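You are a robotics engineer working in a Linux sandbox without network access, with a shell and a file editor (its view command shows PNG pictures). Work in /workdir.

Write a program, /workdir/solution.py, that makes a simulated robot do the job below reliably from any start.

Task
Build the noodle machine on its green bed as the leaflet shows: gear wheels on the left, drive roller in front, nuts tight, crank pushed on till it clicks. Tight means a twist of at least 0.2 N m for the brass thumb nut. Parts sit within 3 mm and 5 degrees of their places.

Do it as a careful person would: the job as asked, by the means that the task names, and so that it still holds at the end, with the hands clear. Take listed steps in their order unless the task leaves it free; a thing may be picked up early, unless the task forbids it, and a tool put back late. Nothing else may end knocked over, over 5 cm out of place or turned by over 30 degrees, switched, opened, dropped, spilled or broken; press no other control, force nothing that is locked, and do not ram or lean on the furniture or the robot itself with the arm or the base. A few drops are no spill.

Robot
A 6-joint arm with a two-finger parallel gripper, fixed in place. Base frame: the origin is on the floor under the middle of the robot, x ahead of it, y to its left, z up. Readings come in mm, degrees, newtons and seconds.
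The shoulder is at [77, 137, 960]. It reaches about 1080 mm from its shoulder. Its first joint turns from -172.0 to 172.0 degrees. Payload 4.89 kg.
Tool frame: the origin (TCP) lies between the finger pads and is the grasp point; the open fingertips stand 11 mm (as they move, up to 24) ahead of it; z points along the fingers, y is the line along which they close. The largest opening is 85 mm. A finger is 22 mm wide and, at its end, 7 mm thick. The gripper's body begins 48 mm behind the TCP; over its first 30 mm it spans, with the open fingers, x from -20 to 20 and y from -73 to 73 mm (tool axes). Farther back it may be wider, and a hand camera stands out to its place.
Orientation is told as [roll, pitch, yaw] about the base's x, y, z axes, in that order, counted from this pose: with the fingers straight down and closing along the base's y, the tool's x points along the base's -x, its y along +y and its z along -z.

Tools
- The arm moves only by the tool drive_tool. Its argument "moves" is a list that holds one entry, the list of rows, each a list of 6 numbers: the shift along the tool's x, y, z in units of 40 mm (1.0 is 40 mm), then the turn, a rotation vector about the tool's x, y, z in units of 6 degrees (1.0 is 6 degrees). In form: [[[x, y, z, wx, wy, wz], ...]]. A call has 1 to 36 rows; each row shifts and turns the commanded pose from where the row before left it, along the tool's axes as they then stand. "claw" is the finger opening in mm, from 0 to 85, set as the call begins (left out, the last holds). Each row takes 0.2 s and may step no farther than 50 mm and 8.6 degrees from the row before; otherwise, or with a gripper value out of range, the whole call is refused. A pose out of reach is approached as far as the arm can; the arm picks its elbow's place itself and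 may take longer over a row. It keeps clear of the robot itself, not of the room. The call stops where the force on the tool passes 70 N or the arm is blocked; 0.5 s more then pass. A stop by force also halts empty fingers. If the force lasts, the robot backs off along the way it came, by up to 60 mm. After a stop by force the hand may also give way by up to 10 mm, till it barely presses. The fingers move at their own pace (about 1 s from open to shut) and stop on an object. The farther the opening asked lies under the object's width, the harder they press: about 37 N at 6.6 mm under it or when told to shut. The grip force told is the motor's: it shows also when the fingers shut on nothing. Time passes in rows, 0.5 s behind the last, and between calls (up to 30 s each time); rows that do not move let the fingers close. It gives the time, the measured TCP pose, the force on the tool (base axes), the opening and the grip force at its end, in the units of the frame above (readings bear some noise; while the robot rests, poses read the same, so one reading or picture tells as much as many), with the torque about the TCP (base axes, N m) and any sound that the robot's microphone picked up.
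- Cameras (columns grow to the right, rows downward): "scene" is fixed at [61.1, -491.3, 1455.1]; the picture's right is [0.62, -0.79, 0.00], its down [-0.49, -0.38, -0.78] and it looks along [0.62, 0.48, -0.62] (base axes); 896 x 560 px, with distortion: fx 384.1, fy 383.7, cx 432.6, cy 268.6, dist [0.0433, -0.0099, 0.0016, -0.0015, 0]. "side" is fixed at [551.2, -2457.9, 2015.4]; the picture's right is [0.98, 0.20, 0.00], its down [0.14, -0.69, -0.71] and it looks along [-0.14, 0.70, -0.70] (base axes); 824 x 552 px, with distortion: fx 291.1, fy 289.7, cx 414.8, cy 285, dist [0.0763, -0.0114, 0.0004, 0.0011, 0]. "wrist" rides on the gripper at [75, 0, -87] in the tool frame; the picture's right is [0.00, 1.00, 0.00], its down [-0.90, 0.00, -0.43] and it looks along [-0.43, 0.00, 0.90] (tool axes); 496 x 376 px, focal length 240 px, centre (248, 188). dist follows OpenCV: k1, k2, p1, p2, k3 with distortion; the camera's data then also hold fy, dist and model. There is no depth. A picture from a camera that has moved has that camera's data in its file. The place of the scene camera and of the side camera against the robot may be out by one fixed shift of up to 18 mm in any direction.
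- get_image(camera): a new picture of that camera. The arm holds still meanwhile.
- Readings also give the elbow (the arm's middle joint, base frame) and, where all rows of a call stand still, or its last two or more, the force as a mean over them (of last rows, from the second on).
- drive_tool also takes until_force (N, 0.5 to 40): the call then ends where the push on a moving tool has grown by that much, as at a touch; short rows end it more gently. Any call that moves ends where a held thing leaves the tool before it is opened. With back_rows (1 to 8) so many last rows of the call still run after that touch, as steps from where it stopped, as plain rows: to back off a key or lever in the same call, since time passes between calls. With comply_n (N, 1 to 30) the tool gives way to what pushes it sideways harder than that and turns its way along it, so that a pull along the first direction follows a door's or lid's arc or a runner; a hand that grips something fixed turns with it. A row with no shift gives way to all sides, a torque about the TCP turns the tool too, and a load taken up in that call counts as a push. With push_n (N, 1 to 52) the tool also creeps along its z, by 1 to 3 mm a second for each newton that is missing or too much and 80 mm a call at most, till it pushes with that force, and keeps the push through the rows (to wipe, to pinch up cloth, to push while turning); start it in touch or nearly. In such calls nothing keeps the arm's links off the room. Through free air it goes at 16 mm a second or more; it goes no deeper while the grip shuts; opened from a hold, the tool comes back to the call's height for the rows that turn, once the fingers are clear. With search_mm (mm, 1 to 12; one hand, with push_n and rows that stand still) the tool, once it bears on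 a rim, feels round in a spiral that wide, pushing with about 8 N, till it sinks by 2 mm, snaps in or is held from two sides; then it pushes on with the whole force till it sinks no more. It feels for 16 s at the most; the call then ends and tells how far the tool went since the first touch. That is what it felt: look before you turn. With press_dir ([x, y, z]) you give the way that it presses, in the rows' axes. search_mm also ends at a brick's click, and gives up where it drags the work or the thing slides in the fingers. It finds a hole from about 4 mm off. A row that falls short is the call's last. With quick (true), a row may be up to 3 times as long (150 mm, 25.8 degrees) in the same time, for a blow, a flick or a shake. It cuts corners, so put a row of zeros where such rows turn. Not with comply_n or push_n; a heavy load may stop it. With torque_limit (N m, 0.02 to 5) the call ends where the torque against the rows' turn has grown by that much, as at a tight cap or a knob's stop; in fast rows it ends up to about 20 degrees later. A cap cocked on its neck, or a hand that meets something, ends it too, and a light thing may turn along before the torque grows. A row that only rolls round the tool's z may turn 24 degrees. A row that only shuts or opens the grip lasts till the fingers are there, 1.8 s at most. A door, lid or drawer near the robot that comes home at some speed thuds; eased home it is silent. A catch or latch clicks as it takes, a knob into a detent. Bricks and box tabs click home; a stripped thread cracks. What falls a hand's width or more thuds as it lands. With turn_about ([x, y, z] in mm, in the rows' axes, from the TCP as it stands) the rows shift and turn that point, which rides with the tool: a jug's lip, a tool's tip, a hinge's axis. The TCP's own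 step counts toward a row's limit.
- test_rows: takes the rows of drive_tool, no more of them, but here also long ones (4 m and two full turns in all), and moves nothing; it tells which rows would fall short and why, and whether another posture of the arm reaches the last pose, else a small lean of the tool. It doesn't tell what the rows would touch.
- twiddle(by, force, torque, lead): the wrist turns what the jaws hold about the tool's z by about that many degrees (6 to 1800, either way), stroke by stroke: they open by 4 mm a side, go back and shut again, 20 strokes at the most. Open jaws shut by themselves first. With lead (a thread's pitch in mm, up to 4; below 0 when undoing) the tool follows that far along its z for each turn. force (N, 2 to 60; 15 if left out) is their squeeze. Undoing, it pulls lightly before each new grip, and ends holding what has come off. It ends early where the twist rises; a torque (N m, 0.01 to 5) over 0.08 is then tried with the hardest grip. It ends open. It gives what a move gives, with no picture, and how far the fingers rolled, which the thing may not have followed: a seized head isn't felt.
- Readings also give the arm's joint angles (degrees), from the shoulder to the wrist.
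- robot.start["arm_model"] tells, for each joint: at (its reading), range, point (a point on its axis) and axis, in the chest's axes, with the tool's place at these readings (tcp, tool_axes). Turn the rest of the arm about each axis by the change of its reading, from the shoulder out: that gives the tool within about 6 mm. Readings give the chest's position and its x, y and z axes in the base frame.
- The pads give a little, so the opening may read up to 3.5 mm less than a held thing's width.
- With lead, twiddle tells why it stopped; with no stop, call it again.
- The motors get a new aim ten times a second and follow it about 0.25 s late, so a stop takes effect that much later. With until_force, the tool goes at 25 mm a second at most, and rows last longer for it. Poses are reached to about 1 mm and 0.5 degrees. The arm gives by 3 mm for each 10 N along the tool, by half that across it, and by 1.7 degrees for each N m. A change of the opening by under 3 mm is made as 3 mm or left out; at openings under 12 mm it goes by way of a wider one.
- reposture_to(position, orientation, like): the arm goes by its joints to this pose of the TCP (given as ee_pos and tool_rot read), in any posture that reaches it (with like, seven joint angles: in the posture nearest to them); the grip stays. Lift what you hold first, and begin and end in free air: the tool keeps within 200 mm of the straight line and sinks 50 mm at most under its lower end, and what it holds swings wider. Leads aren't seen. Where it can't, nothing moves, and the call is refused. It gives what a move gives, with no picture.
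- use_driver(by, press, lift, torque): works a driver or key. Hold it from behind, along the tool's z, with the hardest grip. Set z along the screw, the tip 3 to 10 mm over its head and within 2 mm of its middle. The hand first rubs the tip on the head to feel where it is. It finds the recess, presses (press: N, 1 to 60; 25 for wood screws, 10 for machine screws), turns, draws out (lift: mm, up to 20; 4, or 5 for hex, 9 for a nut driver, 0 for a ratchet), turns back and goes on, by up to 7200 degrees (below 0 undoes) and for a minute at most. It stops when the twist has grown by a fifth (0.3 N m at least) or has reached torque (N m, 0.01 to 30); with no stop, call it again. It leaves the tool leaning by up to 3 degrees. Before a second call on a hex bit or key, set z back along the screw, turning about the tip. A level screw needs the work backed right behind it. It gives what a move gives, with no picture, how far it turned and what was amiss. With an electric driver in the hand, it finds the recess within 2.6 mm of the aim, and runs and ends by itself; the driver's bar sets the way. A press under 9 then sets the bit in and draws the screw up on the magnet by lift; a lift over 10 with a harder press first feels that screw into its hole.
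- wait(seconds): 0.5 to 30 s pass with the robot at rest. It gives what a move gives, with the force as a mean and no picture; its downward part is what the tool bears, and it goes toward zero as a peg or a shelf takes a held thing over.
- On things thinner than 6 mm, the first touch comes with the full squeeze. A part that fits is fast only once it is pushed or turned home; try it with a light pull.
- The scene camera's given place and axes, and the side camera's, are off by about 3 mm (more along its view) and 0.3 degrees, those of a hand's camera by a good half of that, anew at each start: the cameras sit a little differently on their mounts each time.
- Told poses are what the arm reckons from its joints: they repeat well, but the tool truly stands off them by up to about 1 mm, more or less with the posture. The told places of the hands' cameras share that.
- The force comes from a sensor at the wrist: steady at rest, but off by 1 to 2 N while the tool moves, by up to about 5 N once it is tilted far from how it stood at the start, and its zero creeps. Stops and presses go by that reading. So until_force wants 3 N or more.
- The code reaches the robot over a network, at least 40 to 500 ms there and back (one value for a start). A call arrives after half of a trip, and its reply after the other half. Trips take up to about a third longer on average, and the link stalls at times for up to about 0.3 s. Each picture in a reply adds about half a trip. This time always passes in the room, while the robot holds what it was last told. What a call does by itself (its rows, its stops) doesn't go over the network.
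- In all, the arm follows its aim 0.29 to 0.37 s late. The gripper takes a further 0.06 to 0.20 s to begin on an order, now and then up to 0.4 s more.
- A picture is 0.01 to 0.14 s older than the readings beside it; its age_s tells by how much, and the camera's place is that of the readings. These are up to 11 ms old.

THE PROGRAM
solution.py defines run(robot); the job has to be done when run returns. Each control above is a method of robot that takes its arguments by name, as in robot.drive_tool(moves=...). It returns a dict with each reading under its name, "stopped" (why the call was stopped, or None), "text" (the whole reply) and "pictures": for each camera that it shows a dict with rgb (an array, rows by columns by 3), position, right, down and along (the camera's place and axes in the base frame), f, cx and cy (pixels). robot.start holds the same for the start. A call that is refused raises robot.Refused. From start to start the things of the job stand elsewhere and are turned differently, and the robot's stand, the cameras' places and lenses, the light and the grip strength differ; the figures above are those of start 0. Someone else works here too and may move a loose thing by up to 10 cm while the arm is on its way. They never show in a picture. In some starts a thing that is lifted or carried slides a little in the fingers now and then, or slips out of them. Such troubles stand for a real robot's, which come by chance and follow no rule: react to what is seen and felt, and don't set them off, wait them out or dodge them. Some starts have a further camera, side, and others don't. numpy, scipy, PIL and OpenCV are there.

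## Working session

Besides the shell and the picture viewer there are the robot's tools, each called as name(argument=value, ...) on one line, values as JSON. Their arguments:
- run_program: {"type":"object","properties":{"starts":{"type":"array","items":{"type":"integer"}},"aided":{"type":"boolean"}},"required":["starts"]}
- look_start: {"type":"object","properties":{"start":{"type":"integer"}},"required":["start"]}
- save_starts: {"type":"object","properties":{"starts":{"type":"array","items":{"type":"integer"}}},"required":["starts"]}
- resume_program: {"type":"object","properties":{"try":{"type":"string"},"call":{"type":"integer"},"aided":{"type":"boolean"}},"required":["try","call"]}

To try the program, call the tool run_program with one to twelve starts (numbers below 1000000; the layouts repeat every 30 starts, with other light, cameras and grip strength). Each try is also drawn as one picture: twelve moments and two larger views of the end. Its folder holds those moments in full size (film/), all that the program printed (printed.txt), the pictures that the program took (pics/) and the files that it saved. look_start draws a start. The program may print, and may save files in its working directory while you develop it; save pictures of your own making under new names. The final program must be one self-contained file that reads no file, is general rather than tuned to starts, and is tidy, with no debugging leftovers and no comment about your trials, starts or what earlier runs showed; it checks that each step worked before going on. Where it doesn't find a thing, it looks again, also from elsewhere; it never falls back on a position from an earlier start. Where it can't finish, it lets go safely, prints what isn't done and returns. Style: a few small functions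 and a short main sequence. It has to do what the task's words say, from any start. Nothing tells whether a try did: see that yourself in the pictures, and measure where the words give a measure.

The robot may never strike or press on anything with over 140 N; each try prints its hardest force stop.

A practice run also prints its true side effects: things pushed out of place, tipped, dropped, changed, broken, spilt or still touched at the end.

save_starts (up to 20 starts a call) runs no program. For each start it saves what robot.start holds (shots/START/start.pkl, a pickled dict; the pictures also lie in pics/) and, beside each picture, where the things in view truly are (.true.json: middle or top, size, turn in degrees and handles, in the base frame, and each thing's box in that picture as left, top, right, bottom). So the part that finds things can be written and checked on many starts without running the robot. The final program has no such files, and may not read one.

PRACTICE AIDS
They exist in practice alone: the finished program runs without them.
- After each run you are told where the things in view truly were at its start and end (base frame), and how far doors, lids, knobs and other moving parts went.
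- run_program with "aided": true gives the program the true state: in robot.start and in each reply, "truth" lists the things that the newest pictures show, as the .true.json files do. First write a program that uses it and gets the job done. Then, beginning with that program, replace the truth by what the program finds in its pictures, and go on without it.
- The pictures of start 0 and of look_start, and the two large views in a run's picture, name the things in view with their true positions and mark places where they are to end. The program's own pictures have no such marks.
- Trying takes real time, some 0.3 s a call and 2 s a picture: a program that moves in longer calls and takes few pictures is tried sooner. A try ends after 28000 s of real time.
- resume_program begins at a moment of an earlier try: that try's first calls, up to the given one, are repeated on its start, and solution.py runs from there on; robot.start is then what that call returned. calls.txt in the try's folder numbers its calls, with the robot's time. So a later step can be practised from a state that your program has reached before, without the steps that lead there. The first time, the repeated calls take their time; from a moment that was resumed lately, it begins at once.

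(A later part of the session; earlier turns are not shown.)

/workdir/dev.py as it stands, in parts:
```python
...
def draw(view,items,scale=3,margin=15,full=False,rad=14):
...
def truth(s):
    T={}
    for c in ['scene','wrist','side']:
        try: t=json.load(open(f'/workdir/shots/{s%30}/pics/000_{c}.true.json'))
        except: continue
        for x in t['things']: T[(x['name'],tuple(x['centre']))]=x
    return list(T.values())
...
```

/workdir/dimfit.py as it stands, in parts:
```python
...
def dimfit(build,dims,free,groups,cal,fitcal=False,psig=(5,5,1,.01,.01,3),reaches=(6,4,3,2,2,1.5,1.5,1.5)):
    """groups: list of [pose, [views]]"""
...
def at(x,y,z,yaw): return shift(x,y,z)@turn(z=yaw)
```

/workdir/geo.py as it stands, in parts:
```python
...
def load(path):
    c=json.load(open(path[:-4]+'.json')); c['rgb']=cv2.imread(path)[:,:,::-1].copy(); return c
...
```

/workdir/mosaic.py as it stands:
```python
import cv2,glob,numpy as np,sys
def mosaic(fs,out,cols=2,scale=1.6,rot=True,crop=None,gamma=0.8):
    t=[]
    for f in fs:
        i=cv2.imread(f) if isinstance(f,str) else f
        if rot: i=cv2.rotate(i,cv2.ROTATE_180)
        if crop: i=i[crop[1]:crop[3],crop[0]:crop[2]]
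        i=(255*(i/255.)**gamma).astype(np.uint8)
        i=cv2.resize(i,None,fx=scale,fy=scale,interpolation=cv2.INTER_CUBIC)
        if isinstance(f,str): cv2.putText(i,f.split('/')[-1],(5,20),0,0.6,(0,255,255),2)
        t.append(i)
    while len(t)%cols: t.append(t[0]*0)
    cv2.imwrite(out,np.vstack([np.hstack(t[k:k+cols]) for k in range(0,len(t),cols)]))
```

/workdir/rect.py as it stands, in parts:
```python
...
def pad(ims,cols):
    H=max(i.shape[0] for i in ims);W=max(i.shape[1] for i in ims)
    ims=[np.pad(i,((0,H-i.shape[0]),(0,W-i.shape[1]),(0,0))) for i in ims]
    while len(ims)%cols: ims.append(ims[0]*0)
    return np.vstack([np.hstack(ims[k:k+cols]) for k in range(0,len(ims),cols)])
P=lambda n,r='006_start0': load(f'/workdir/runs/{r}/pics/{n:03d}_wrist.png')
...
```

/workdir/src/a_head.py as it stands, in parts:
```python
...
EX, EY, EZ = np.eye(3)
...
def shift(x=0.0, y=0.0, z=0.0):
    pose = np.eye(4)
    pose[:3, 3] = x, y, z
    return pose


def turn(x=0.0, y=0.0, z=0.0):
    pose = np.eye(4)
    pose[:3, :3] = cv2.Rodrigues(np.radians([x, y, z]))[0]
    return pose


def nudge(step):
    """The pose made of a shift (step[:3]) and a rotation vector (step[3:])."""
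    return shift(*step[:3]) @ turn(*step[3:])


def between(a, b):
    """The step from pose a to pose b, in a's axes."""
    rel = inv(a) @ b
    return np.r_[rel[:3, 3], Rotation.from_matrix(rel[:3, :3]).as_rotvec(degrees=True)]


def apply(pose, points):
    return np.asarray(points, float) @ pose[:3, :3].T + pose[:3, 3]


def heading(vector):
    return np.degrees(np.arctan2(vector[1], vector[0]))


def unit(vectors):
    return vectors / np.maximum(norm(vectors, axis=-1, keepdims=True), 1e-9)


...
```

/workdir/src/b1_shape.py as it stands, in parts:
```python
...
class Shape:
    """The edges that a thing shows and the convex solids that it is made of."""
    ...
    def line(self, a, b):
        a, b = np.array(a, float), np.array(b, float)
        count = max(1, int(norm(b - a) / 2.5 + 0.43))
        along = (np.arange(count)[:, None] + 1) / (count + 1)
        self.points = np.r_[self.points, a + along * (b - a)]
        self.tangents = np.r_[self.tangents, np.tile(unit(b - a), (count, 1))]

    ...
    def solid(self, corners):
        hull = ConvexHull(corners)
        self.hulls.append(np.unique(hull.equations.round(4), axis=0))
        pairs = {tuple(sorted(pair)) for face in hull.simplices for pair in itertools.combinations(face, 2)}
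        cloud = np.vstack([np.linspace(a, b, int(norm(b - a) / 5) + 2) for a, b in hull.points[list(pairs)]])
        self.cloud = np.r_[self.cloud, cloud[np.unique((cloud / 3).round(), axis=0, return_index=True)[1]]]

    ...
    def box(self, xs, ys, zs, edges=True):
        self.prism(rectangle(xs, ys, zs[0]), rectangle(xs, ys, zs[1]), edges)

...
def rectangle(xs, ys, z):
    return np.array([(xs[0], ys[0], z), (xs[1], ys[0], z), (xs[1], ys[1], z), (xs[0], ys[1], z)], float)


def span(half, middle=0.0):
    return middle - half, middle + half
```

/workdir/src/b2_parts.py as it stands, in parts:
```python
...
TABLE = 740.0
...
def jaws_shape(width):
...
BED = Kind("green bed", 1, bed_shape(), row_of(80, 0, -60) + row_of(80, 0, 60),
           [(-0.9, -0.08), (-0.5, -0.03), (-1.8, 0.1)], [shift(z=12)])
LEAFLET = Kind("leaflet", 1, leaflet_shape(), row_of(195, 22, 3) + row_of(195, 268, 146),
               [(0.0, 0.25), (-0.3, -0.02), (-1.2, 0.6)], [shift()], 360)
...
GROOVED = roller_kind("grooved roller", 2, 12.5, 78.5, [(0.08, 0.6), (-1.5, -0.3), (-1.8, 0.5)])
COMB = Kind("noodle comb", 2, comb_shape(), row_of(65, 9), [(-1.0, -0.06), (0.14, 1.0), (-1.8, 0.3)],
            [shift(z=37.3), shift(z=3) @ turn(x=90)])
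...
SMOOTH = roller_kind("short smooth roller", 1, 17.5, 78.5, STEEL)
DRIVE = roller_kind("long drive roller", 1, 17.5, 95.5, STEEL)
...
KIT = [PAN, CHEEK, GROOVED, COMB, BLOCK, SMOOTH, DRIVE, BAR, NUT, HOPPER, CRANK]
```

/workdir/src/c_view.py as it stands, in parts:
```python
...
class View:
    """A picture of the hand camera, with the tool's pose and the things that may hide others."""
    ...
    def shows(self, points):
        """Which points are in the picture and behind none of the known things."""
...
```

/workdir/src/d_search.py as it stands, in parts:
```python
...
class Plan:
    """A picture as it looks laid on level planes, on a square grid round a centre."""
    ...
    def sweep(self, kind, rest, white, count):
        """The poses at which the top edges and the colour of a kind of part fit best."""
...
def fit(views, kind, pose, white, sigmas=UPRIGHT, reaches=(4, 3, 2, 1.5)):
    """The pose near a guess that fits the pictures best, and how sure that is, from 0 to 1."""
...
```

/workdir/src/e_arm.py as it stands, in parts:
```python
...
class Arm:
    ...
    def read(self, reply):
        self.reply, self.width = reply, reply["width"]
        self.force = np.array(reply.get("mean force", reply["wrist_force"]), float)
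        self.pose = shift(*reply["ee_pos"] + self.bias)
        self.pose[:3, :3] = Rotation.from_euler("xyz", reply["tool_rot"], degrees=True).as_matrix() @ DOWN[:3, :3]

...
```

```bash
cd /workdir; cat > d7.py <<'EOF'
from dev import *
SPOTS=[(230,-90),(0,-90),(-230,-90),(-260,110),(-260,290),(0,150),(230,130)]
def getrun(run):
    corr,bed,white=pickle.load(open(f'runs/{run}/cal.pkl','rb'))
    fs=sorted(glob.glob(f'runs/{run}/pics/*wrist.png'))[-12:]
    views=[View(load(f),corr) for f in fs]
    for v in views: v.things=[(jaws_shape(85),v.tool),(BED.shape,bed)]
    return views,bed,white
if __name__=='__main__':
  for run in sys.argv[1:]:
    s=int(run.split('start')[1]); views,bed,white=getrun(run); T=truth(s)
    t0=time.time(); G={k:[] for k in KIT+[LEAFLET]}
    for v,(x,y) in zip(views[5:],SPOTS):
        plan=Plan(v,apply(bed,(x,y,0)),180)
        for k in G:
            for g in plan.sweep(k,shift(z=TABLE)@k.rests[0],white,k.count+1):
                if all(norm(between(g,o)/(1,1,1,1,1,2))>5 for o in G[k]): G[k].append(g)
    t1=time.time(); items=[]
    for k in G:
        F=sorted((fit(views[1:],k,g,white) for g in G[k]),key=lambda f:-f[1])
        tr=[np.array(t['centre']) for t in T if t['name']==k.name]
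        print(f'{k.name:20}',len(F),' '.join(f"{q:.2f}({min([norm(p[:2,3]-c[:2]) for c in tr],default=-1):.0f})" for p,q in F[:9]))
        items+=[(k.shape,p) for p,q in F[:k.count]]
    print(t1-t0,time.time()-t1)
    cv2.imwrite(f'v/a{s}.png',pad([draw(views[i],items,1.7,full=True,rad=8) for i in (5,8,10,11)],2))
EOF
python3 d7.py 008_start0 008_start1 & python3 d7.py 008_start2 008_start3 > o2.txt; wait; cat o2.txt
```

```text
flour pan            12 0.70(0) 0.60(15) 0.39(138) 0.38(42) 0.38(156) 0.31(428) 0.25(312) 0.18(132) 0.16(329)
side cheek           19 0.82(1) 0.80(1) 0.34(25) 0.33(22) 0.32(26) 0.24(134) 0.17(143) 0.15(445) 0.10(496)
grooved roller       17 0.51(6) 0.48(5) 0.28(10) 0.27(17) 0.27(14) 0.18(92) 0.17(91) 0.14(99) 0.11(113)
noodle comb          8 0.74(0) 0.71(0) 0.68(8) 0.62(13) 0.17(43) 0.06(4) 0.05(15) 0.04(80)
bearing block        18 0.78(0) 0.78(1) 0.40(35) 0.35(250) 0.35(24) 0.35(48) 0.33(30) 0.33(19) 0.33(295)
short smooth roller  13 0.60(5) 0.57(54) 0.46(54) 0.25(239) 0.21(467) 0.20(460) 0.20(355) 0.19(516) 0.15(313)
long drive roller    11 0.57(4) 0.55(53) 0.27(370) 0.19(456) 0.18(532) 0.17(306) 0.16(399) 0.16(277) 0.14(301)
top bar              19 0.87(1) 0.83(0) 0.53(19) 0.45(38) 0.33(244) 0.30(9) 0.28(522) 0.23(519) 0.21(192)
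brass thumb nut      33 0.80(1) 0.76(65) 0.70(1) 0.68(68) 0.30(609) 0.26(609) 0.20(456) 0.20(467) 0.19(466)
dough hopper         14 0.68(1) 0.26(27) 0.25(245) 0.20(499) 0.19(484) 0.19(617) 0.18(469) 0.18(455) 0.17(350)
crank                14 0.78(-1) 0.33(-1) 0.30(-1) 0.26(-1) 0.24(-1) 0.21(-1) 0.20(-1) 0.19(-1) 0.19(-1)
leaflet              14 0.35(-1) 0.27(-1) 0.27(-1) 0.21(-1) 0.19(-1) 0.16(-1) 0.13(-1) 0.09(-1) 0.09(-1)
15.216905117034912 12.157265901565552
flour pan            13 0.56(14) 0.52(2) 0.38(273) 0.35(162) 0.35(141) 0.26(215) 0.24(223) 0.24(400) 0.20(225)
side cheek           20 0.78(1) 0.72(1) 0.42(24) 0.38(27) 0.38(307) 0.34(353) 0.30(25) 0.15(206) 0.15(188)
grooved roller       18 0.42(6) 0.31(6) 0.29(8) 0.26(17) 0.24(92) 0.24(8) 0.23(14) 0.22(90) 0.21(92)
noodle comb          9 0.76(1) 0.74(2) 0.29(68) 0.25(48) 0.16(85) 0.13(89) 0.10(47) 0.09(11) 0.03(64)
bearing block        18 0.77(0) 0.75(0) 0.38(405) 0.37(378) 0.35(391) 0.35(407) 0.35(48) 0.33(400) 0.32(376)
short smooth roller  13 0.59(6) 0.57(53) 0.23(314) 0.21(39) 0.16(17) 0.16(579) 0.14(428) 0.13(145) 0.13(171)
long drive roller    13 0.58(2) 0.55(54) 0.36(15) 0.18(328) 0.17(547) 0.17(312) 0.15(269) 0.13(406) 0.13(243)
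top bar              20 0.80(0) 0.77(1) 0.51(9) 0.38(46) 0.32(565) 0.30(478) 0.27(324) 0.24(155) 0.23(66)
brass thumb nut      32 0.70(71) 0.69(1) 0.67(72) 0.67(0) 0.28(282) 0.25(538) 0.22(496) 0.21(449) 0.20(470)
dough hopper         14 0.79(0) 0.26(618) 0.23(324) 0.23(271) 0.21(756) 0.21(328) 0.21(379) 0.21(504) 0.18(389)
crank                14 0.73(-1) 0.33(-1) 0.30(-1) 0.29(-1) 0.26(-1) 0.25(-1) 0.24(-1) 0.23(-1) 0.23(-1)
leaflet              14 0.54(-1) 0.54(-1) 0.37(-1) 0.34(-1) 0.28(-1) 0.26(-1) 0.20(-1) 0.20(-1) 0.18(-1)
14.348790407180786 12.446104288101196
flour pan            13 0.55(3) 0.39(144) 0.37(106) 0.35(107) 0.35(30) 0.32(239) 0.30(324) 0.27(494) 0.25(360)
side cheek           18 0.68(0) 0.68(0) 0.68(1) 0.30(24) 0.16(369) 0.13(481) 0.13(269) 0.12(233) 0.11(281)
grooved roller       18 0.46(6) 0.44(5) 0.32(17) 0.27(91) 0.26(9) 0.24(10) 0.22(84) 0.22(95) 0.18(110)
noodle comb          2 0.78(0) 0.77(1)
bearing block        16 0.76(0) 0.74(1) 0.38(364) 0.37(308) 0.36(348) 0.35(22) 0.34(21) 0.34(307) 0.33(325)
short smooth roller  12 0.58(6) 0.52(54) 0.22(506) 0.18(195) 0.18(340) 0.15(490) 0.13(485) 0.12(474) 0.12(197)
long drive roller    12 0.54(53) 0.34(3) 0.20(300) 0.20(356) 0.19(524) 0.16(203) 0.14(456) 0.13(480) 0.12(86)
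top bar              18 0.82(1) 0.78(1) 0.42(34) 0.23(479) 0.22(486) 0.22(336) 0.21(154) 0.21(468) 0.20(342)
brass thumb nut      32 0.69(147) 0.68(1) 0.67(82) 0.66(0) 0.28(715) 0.26(218) 0.24(553) 0.22(537) 0.20(168)
dough hopper         13 0.67(0) 0.32(198) 0.26(412) 0.19(332) 0.19(739) 0.19(192) 0.16(490) 0.16(548) 0.14(551)
crank                13 0.81(-1) 0.79(-1) 0.30(-1) 0.28(-1) 0.27(-1) 0.26(-1) 0.24(-1) 0.22(-1) 0.20(-1)
leaflet              14 0.49(-1) 0.48(-1) 0.45(-1) 0.41(-1) 0.38(-1) 0.27(-1) 0.24(-1) 0.23(-1) 0.15(-1)
15.218337535858154 10.354655265808105
flour pan            12 0.65(0) 0.37(24) 0.30(235) 0.27(385) 0.25(321) 0.25(387) 0.23(323) 0.22(399) 0.21(479)
side cheek           19 0.82(1) 0.81(0) 0.39(10) 0.37(25) 0.34(23) 0.31(6) 0.28(32) 0.26(182) 0.17(344)
grooved roller       16 0.53(5) 0.51(5) 0.29(39) 0.28(9) 0.27(89) 0.27(37) 0.25(16) 0.24(90) 0.24(91)
noodle comb          5 0.78(0) 0.74(1) 0.45(61) 0.08(38) 0.03(33)
bearing block        17 0.84(0) 0.83(0) 0.39(141) 0.38(25) 0.37(160) 0.36(150) 0.34(55) 0.28(206) 0.26(206)
short smooth roller  13 0.66(5) 0.57(53) 0.23(230) 0.23(45) 0.22(217) 0.19(354) 0.17(338) 0.16(323) 0.15(525)
long drive roller    12 0.60(3) 0.59(52) 0.26(307) 0.25(593) 0.23(294) 0.22(177) 0.18(315) 0.18(298) 0.17(334)
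top bar              19 0.88(1) 0.87(0) 0.31(223) 0.30(232) 0.28(579) 0.26(599) 0.24(543) 0.22(466) 0.22(167)
brass thumb nut      35 0.80(1) 0.75(273) 0.72(1) 0.71(52) 0.36(195) 0.31(721) 0.29(407) 0.28(230) 0.24(540)
dough hopper         14 0.69(1) 0.28(412) 0.27(244) 0.26(205) 0.21(778) 0.17(382) 0.16(442) 0.15(512) 0.14(519)
crank                14 0.66(-1) 0.30(-1) 0.29(-1) 0.28(-1) 0.27(-1) 0.27(-1) 0.22(-1) 0.22(-1) 0.21(-1)
leaflet              14 0.35(-1) 0.35(-1) 0.32(-1) 0.30(-1) 0.30(-1) 0.27(-1) 0.26(-1) 0.25(-1) 0.23(-1)
14.276750326156616 12.292205810546875
```

View /workdir/v/a1.png

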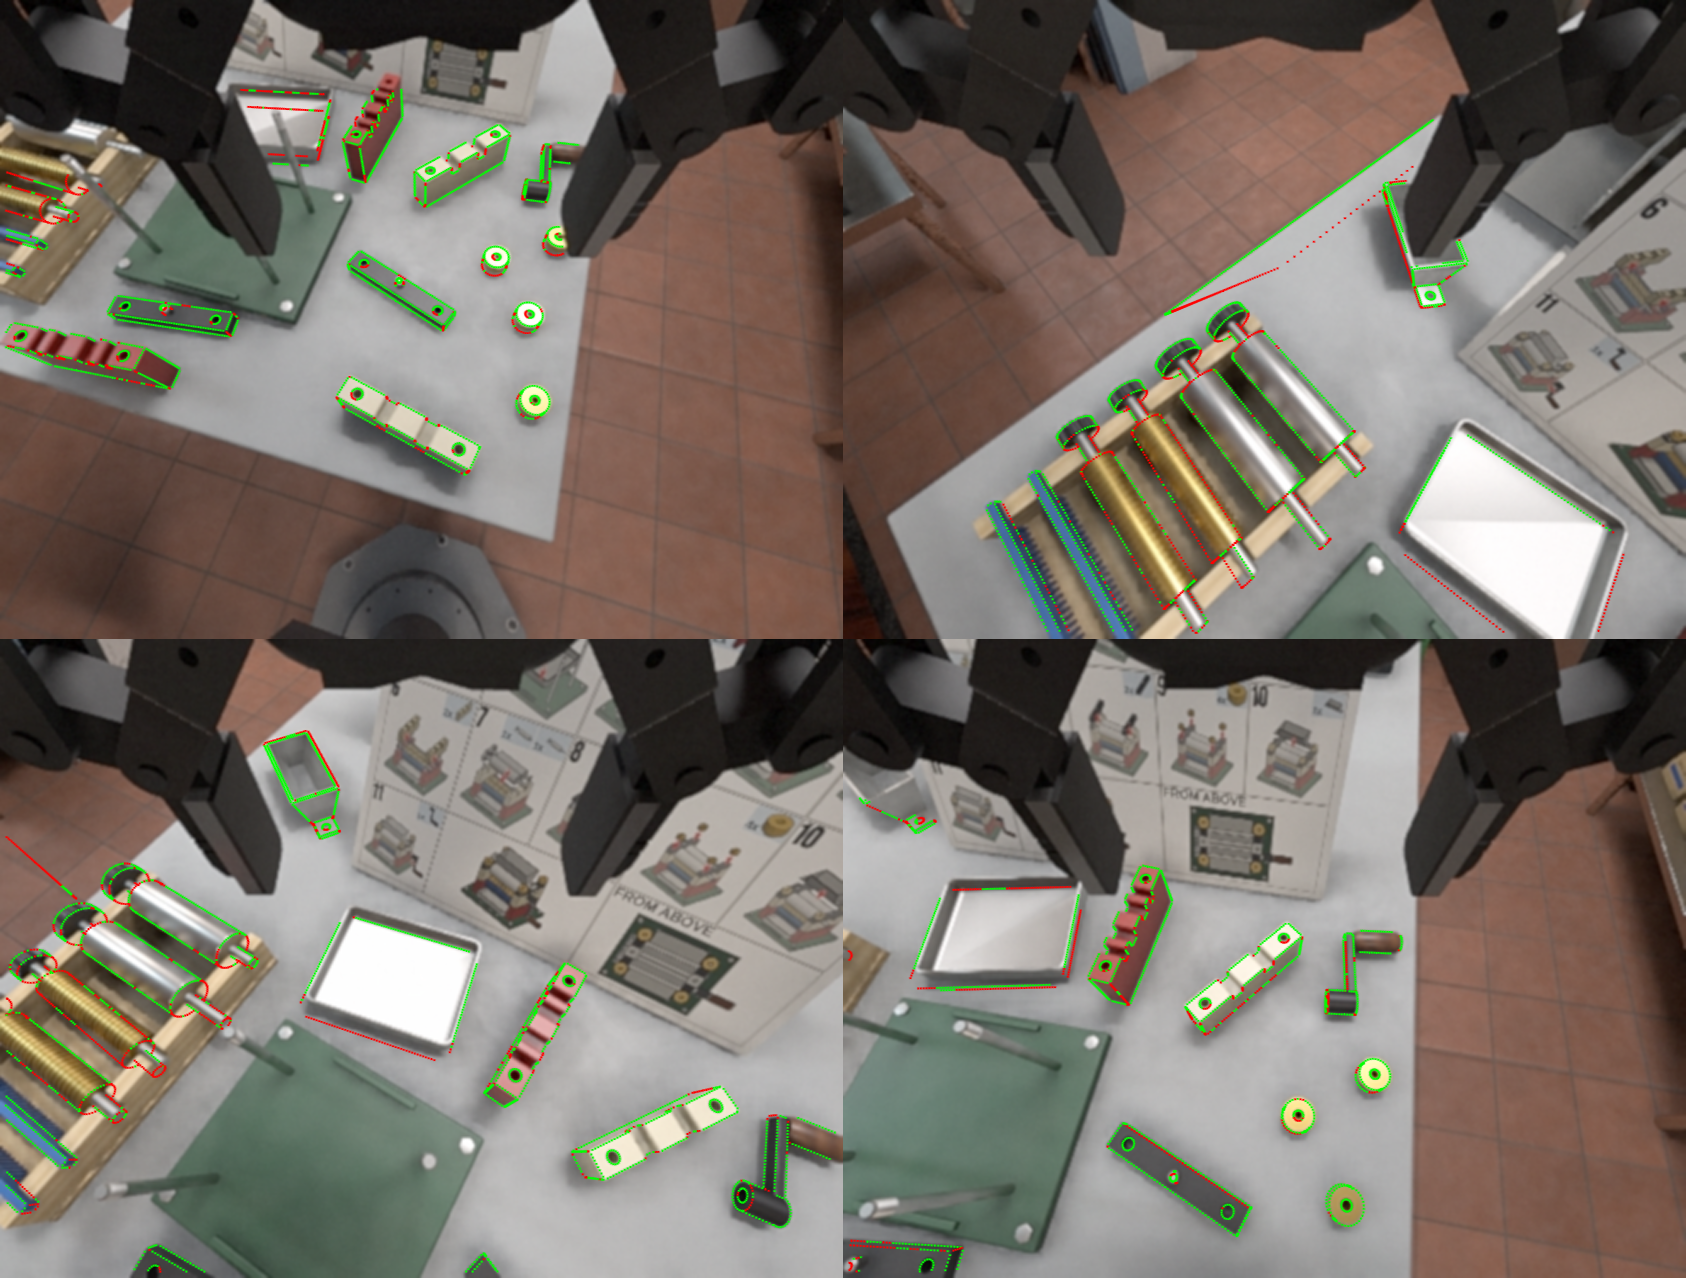

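```bash
cd /workdir; python3 -c "
from mosaic import mosaic
import cv2,numpy as np
a=cv2.rotate(cv2.imread('runs/008_start1/pics/012_wrist.png'),cv2.ROTATE_180)[180:340,40:180]
b=cv2.rotate(cv2.imread('runs/008_start1/pics/005_wrist.png'),cv2.ROTATE_180)[40:200,150:350]
c=cv2.rotate(cv2.imread('runs/008_start1/pics/010_wrist.png'),cv2.ROTATE_180)[190:350,0:150]
cv2.imwrite('v/b.png',cv2.resize(np.hstack([a,b,c]),None,fx=3.8,fy=3.8,interpolation=cv2.INTER_CUBIC))
"; cat dimfit.py
```

```text
exec(''.join(open(f'/workdir/src/{n}.py').read() for n in ('a_head','b1_shape','c_view')))
from geo import load
from rect import pad
import glob
def V(n,r='006_start0'): return View(load(f'/workdir/runs/{r}/pics/{n:03d}_wrist.png'),85)
def draw(view,items,scale=3,margin=15,full=False):
    im=cv2.resize((255*(view.rgb[:,:,::-1].clip(0,255)/255)**0.75).astype(np.uint8),None,fx=scale,fy=scale,interpolation=cv2.INTER_CUBIC)
    allp=[]
    for shape,pose in items:
        p,px,n=view.outline(shape,pose); o,c=view.find_edges(px,n,1.5); allp.append(px)
        for q,oo,cc in zip(px,o,c):
            cv2.circle(im,tuple(((q+0.5)*scale*16-8).astype(int)),14,(0,255,0) if cc>0.4 and abs(oo)<0.8 else (0,0,255),-1,cv2.LINE_AA,4)
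    if not full and sum(map(len,allp)):
        a=np.vstack(allp); lo=np.maximum(a.min(0)-margin,0)*scale; hi=(a.max(0)+margin)*scale
        im=im[int(lo[1]):int(hi[1]),int(lo[0]):int(hi[0])]
    return im[::-1,::-1]
def dimfit(build,dims,free,groups,cal,fitcal=False,psig=(5,5,1,.01,.01,3),reaches=(6,4,3,2,2,1.5,1.5,1.5)):
    """groups: list of [pose, [views]]"""
    dims=dict(dims); cal=np.array(cal,float); poses=[g[0] for g in groups]
    nf=len(free); N=nf+6+6*len(groups)
    sig=np.r_[[2]*nf,([3,3,3,.2,.2,.2] if fitcal else [1e-4]*6),np.tile(psig,len(groups))]
    x=np.zeros(N)
    def model(x):
        d=dict(dims)
        for i,k in enumerate(free): d[k]+=x[i]
        sh=build(**d); out=[]
        for gi,(p,vs) in enumerate(groups):
            pose=p@nudge(x[nf+6+6*gi:nf+12+6*gi])
            for v in vs:
                v.pose=v.told@nudge(cal+x[nf:nf+6]); out.append((v,sh,pose))
        return out,d
    def px(x):
        res=[]
        for v,sh,pose in model(x)[0]:
            eye=apply(inv(pose),v.pose[:3,3]); P,T=sh.edges(eye); res.append((v,sh,pose,eye,P,T,v.project(apply(pose,P))))
        return res
    for reach in reaches:
        base=px(x); ms=[];ns=[];O=[];C=[]
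        for v,sh,pose,eye,P,T,u in base:
            m=~sh.hides(P,eye)&v.shows(apply(pose,P)); al=unit(v.project(apply(pose,P+.1*T))-u); n=al[:,::-1]*(-1,1)
            o,c=v.find_edges(u[m],n[m],reach); ms.append(m);ns.append(n[m]);O.append(o);C.append(c)
        O=np.concatenate(O);C=np.concatenate(C)
        J=np.zeros((len(O),N))
        for i in range(N):
            if sig[i]<1e-3: continue
            e=np.zeros(N);e[i]=1e-4
            J[:,i]=np.concatenate([((b[-1][m]-a[-1][m])*n).sum(1) for a,b,m,n in zip(base,px(x+e),ms,ns)])/1e-4
        ch=np.zeros(N)
        for _ in range(8):
            w=C/(1+((O-J@ch)/(0.25*reach))**2)**2
            H=J.T*w@J+np.diag(sig**-2.); ch=np.linalg.solve(H,J.T@(w*O)-x/sig**2)
        x=x+ch
    out,d=model(x); sd=np.sqrt(np.diag(inv(H)))*0.5
    r=O-J@ch
    print(build.__name__,'inl',round((C*(abs(r)<.8)).mean(),2),'rms',round(np.sqrt((w*r*r).sum()/w.sum()),2),' '.join(f'{k}={d[k]:.2f}({sd[i]:.2f})' for i,k in enumerate(free)))
    if fitcal: print(' cal',np.round(cal+x[nf:nf+6],2),np.round(sd[nf:nf+6],2))
    for gi,(p,vs) in enumerate(groups):
        q=p@nudge(x[nf+6+6*gi:nf+12+6*gi]); print('  pose',np.round(q[:3,3],2),round(heading(q[:3,0]),2),np.round(x[nf+9+6*gi:nf+11+6*gi],2))
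    return out,cal+x[nf:nf+6]
def at(x,y,z,yaw): return shift(x,y,z)@turn(z=yaw)
```

View /workdir/v/b.png

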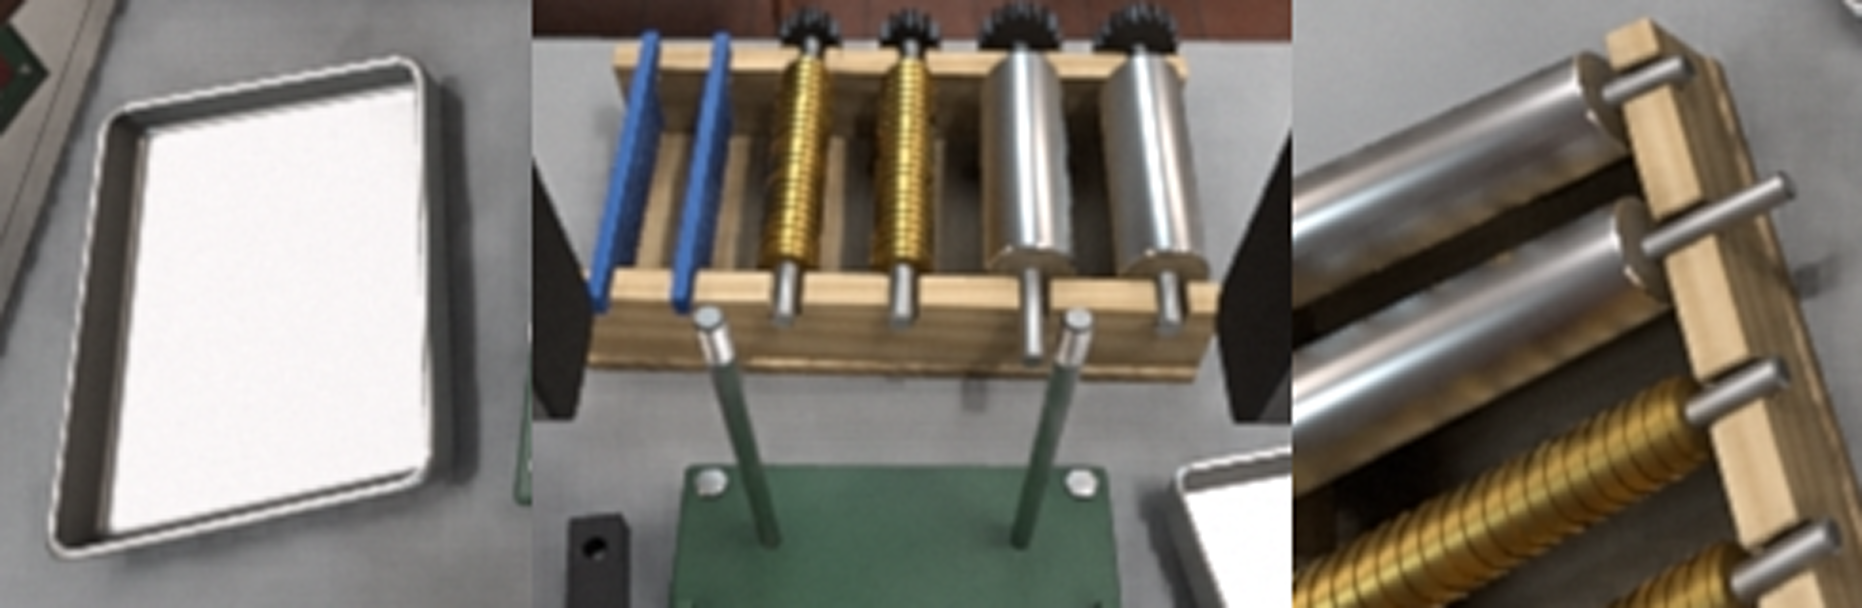

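```bash
cd /workdir; python3 - <<'EOF'
s=open('dimfit.py').read()
i=s.index('def dimfit')
s="from d7 import *\n"+s[i:]
s=s.replace("v.pose=v.told@nudge(cal+x[nf:nf+6]); out.append","out.append")
open('dimfit.py','w').write(s)
EOF
cat > d8.py <<'EOF'
from dimfit import *
R={s:getrun(f'008_start{s}') for s in range(4)}
def pan(a,b,c,d,e,f,h,z):
    s=Shape()
    for (x,y,zz) in ((a,b,h),(c,d,h),(e,f,z)):
        r=rectangle(span(x),span(y),zz)
        for p,q in zip(r,np.roll(r,-1,0)):
            al=unit(q-p); m=(p+q)/2; L=40 if abs(al[0])>.5 else 56; s.line(m-L*al,m+L*al)
    floor, rim = rectangle(span(48), span(64.2), 2), rectangle(span(52), span(68), 21)
    for a, b in zip(range(4), (1, 2, 3, 0)):
        along = 8 * unit(rim[b] - rim[a])
        wall = np.array([floor[a], floor[b], rim[a], rim[b]])
        s.solid(np.r_[wall, wall + np.cross(EZ, along) / 8 + (0, 0, 0.1)])
    return s
G=[]
for s in R:
    t=[t for t in truth(s) if t['name']=='flour pan'][0]
    k=[k for k in t if 'turn' in k][0]
    p=at(*t['centre'][:2],740,t[k]+90)
    G.append([p,[v for v in R[s][0][1:] if v.shows(p[None,:3,3])[0] and norm(v.pose[:3,3]-p[:3,3])<400]])
out,_=dimfit(pan,dict(a=54.5,b=70,c=51.5,d=67,e=48,f=64,h=21.5,z=2),list('abcdefhz'),G,np.zeros(6),psig=(2,2,.01,.01,.01,2),reaches=(2,1.5,1.5,1.5,1,1,1))
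cv2.imwrite('v/a.png',pad([draw(v,[(s,p)],3,rad=10) for v,s,p in out[::2][:8]],4))
EOF
python3 d8.py
```

```text
Traceback (most recent call last):
  File "/workdir/d8.py", line 18, in <module>
    k=[k for k in t if 'turn' in k][0]
      ~~~~~~~~~~~~~~~~~~~~~~~~~~~~~^^^
IndexError: list index out of range
```

View /workdir/v/a.png

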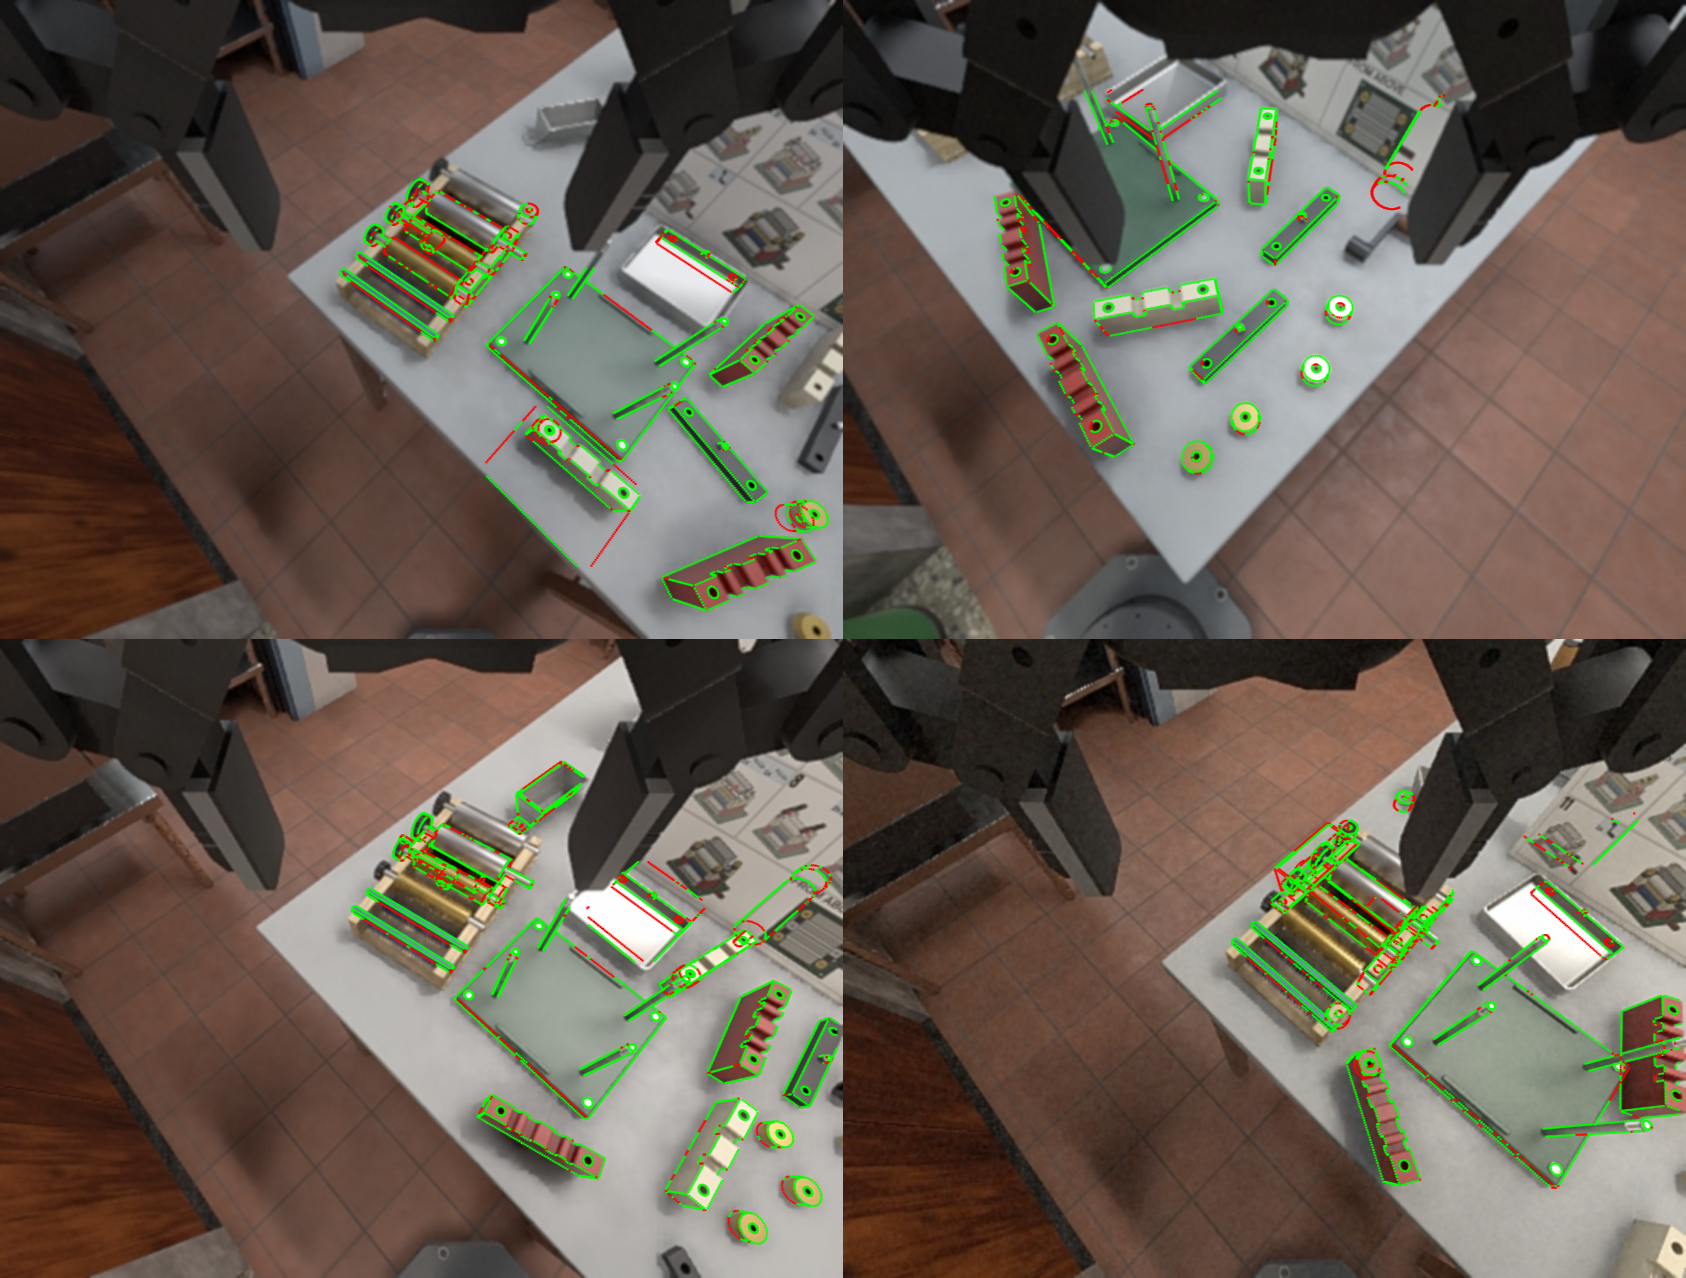

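```bash
cd /workdir; python3 -c "
from dev import *
print(truth(0)[0])"; sed -i "s/k=\[k for k in t if 'turn' in k\]\[0\]/k=[k for k in t if 'yaw' in k or 'deg' in k][0]/" d8.py; python3 d8.py
```

```text
{'name': 'flour pan', 'centre': [772.0, -282.0, 751.0], 'size': [108.0, 139.0, 22.0], 'yaw': -43.0, 'tilt': 0, 'foot_top_z': [740.0, 762.0], 'box': [484, 209, 492, 215]}
pan inl 0.19 rms 0.14 a=54.47(0.12) b=70.09(0.09) c=51.45(0.14) d=66.00(0.10) e=47.89(0.33) f=61.93(0.09) h=23.05(0.21) z=1.17(0.32)
  pose [ 772.09 -281.17  740.  ] 46.6 [-0. -0.]
  pose [634.08 357.19 740.  ] 101.2 [-0. -0.]
  pose [ 836.96 -113.16  740.  ] 138.42 [0. 0.]
  pose [ 729.1 -309.4  740. ] 48.3 [0. 0.]
```

```bash
cd /workdir; sed -i "s/t\[k\]+90/t[k]/" d8.py; python3 d8.py
```

```text
pan inl 0.79 rms 0.14 a=53.89(0.03) b=69.26(0.04) c=50.94(0.04) d=66.58(0.04) e=48.88(0.12) f=63.67(0.05) h=20.82(0.09) z=6.34(0.22)
  pose [ 772.17 -281.93  740.  ] -43.39 [0. 0.]
  pose [634.8  355.51 740.  ] 11.27 [ 0. -0.]
  pose [ 838.5  -115.16  740.  ] 48.46 [ 0. -0.]
  pose [ 729.63 -310.18  740.  ] -41.51 [ 0. -0.]
```

View /workdir/v/a.png

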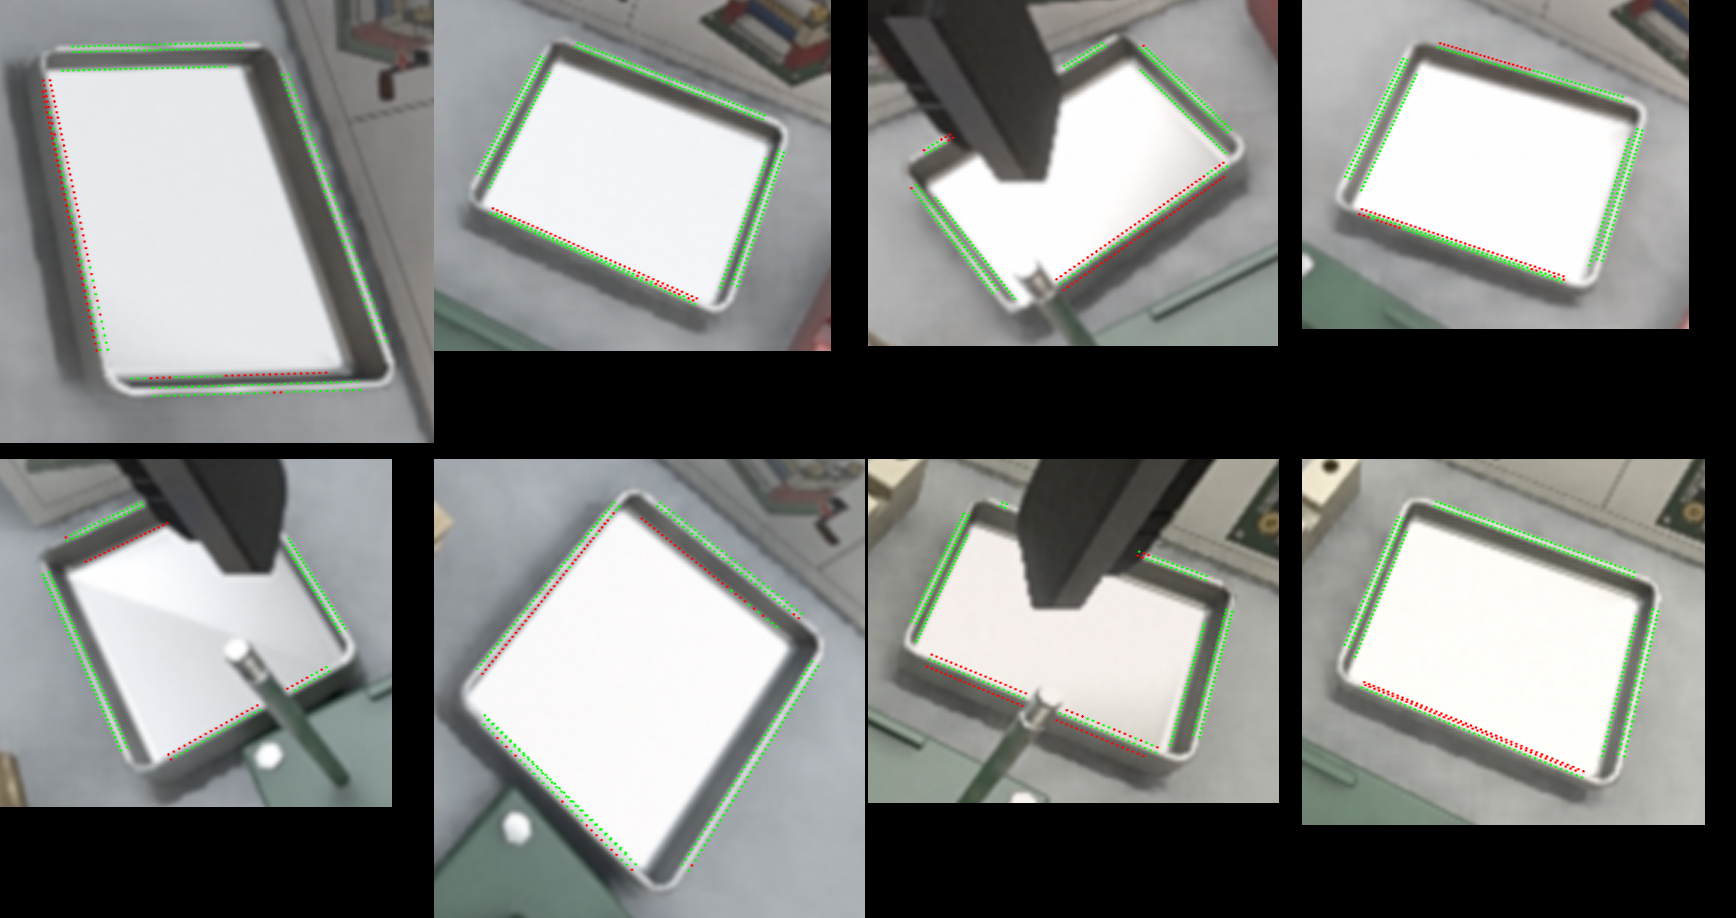

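```bash
cd /workdir; cat > d9.py <<'EOF'
from dimfit import *
R={s:getrun(f'008_start{s}') for s in range(4)}
# rack offsets from truth
O=[]
for s in range(30):
    T=truth(s); r=sorted([t for t in T if 'roller' in t['name'] or 'comb' in t['name']],key=lambda t:t['centre'][0])
    if len(r)!=6: print(s,len(r)); continue
    yaw=r[2]['yaw']; P=apply(turn(z=-yaw+90),np.array([t['centre'] for t in r]))
    P[:,0]+=np.array([0,0,5,5,-3.5,5]); P-=P.mean(0); sl=np.polyfit(P[:,1],P[:,0],1)[0]; P[:,0]-=sl*P[:,1]; O.append(P[:,:2].T.ravel())
O=np.array(O); print(O.mean(0),O.std(0))
ys=O.mean(0)[6:]
def add(s,sh,pose):
    s.points=np.r_[s.points,apply(pose,sh.points)]; s.tangents=np.r_[s.tangents,sh.tangents@pose[:3,:3].T]
    s.rods+=[(apply(pose,a),apply(pose,b),r) for a,b,r in sh.rods]
    for h in sh.hulls: s.hulls.append(h@inv(pose))
def rack(xi,xo,y0,y1,h):
    s=Shape()
    for k,y,z in zip([COMB,COMB,GROOVED,GROOVED,DRIVE,SMOOTH],ys,[37.3,37.3,40,40,40,40]): add(s,k.shape,shift(0,y,z))
    for i in (-1,1):
        s.box(sorted((i*xi,i*xo)),(y0,y1),(6,h),edges=False)
        for x in (xi,xo):
            for t in range(5): s.line((i*x,ys[t]+8,h),(i*x,ys[t+1]-8,h))
        for y in (y0,y1): s.line((i*xi,y,h),(i*xo,y,h)); s.line((i*xo,y,10),(i*xo,y,30))
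    return s
G=[]
for s in R:
    r=[t for t in truth(s) if 'roller' in t['name'] or 'comb' in t['name']]
    c=np.mean([t['centre'] for t in r],0); yaw=[t['yaw'] for t in r if 'roller' in t['name']][0]-90
    p=at(*c[:2],740,yaw)@shift(2)
    G.append([p,[R[s][0][i] for i in (1,2,7,8)]])
out,_=dimfit(rack,dict(xi=60,xo=72,y0=ys[0]-13,y1=ys[-1]+20,h=42),['xi','xo','y0','y1','h'],G,np.zeros(6),psig=(2,2,.01,.01,.01,2),reaches=(4,3,2,2,1.5,1.5,1.5))
cv2.imwrite('v/a.png',pad([draw(v,[(s,p)],2.5,rad=10) for v,s,p in out[::3][:6]],3))
for s,(p,_) in zip(R,G): print(inv(R[s][1])@p[:,3], heading((inv(R[s][1])@p)[:3,0]))
EOF
python3 d9.py
```

```text
[  -0.05   -0.18    0.21    0.12    0.05   -0.14 -100.82  -68.79  -29.63   15.31   65.48  118.45] [0.26 0.29 0.25 0.29 0.25 0.2  0.22 0.29 0.29 0.23 0.33 0.27]
rack inl 0.66 rms 0.21 xi=58.65(0.03) xo=73.27(0.03) y0=-116.52(0.06) y1=139.02(0.09) h=43.61(0.04)
  pose [794.18  55.67 740.  ] -127.52 [-0. -0.]
  pose [453.75 544.84 740.  ] -91.55 [0. 0.]
  pose [852.62 124.29 740.  ] -136.84 [-0.  0.]
  pose [870.    -2.92 740.  ] -130.8 [-0.  0.]
[-229.51  -42.35  -11.58    1.  ] 6.934626093044012
[-225.47  -12.8   -11.89    1.  ] -0.8548234785745839
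[-270.17   -0.5   -11.74    1.  ] -1.9541964802301937
[-241.58   52.39  -11.96    1.  ] 4.064954068745701
```

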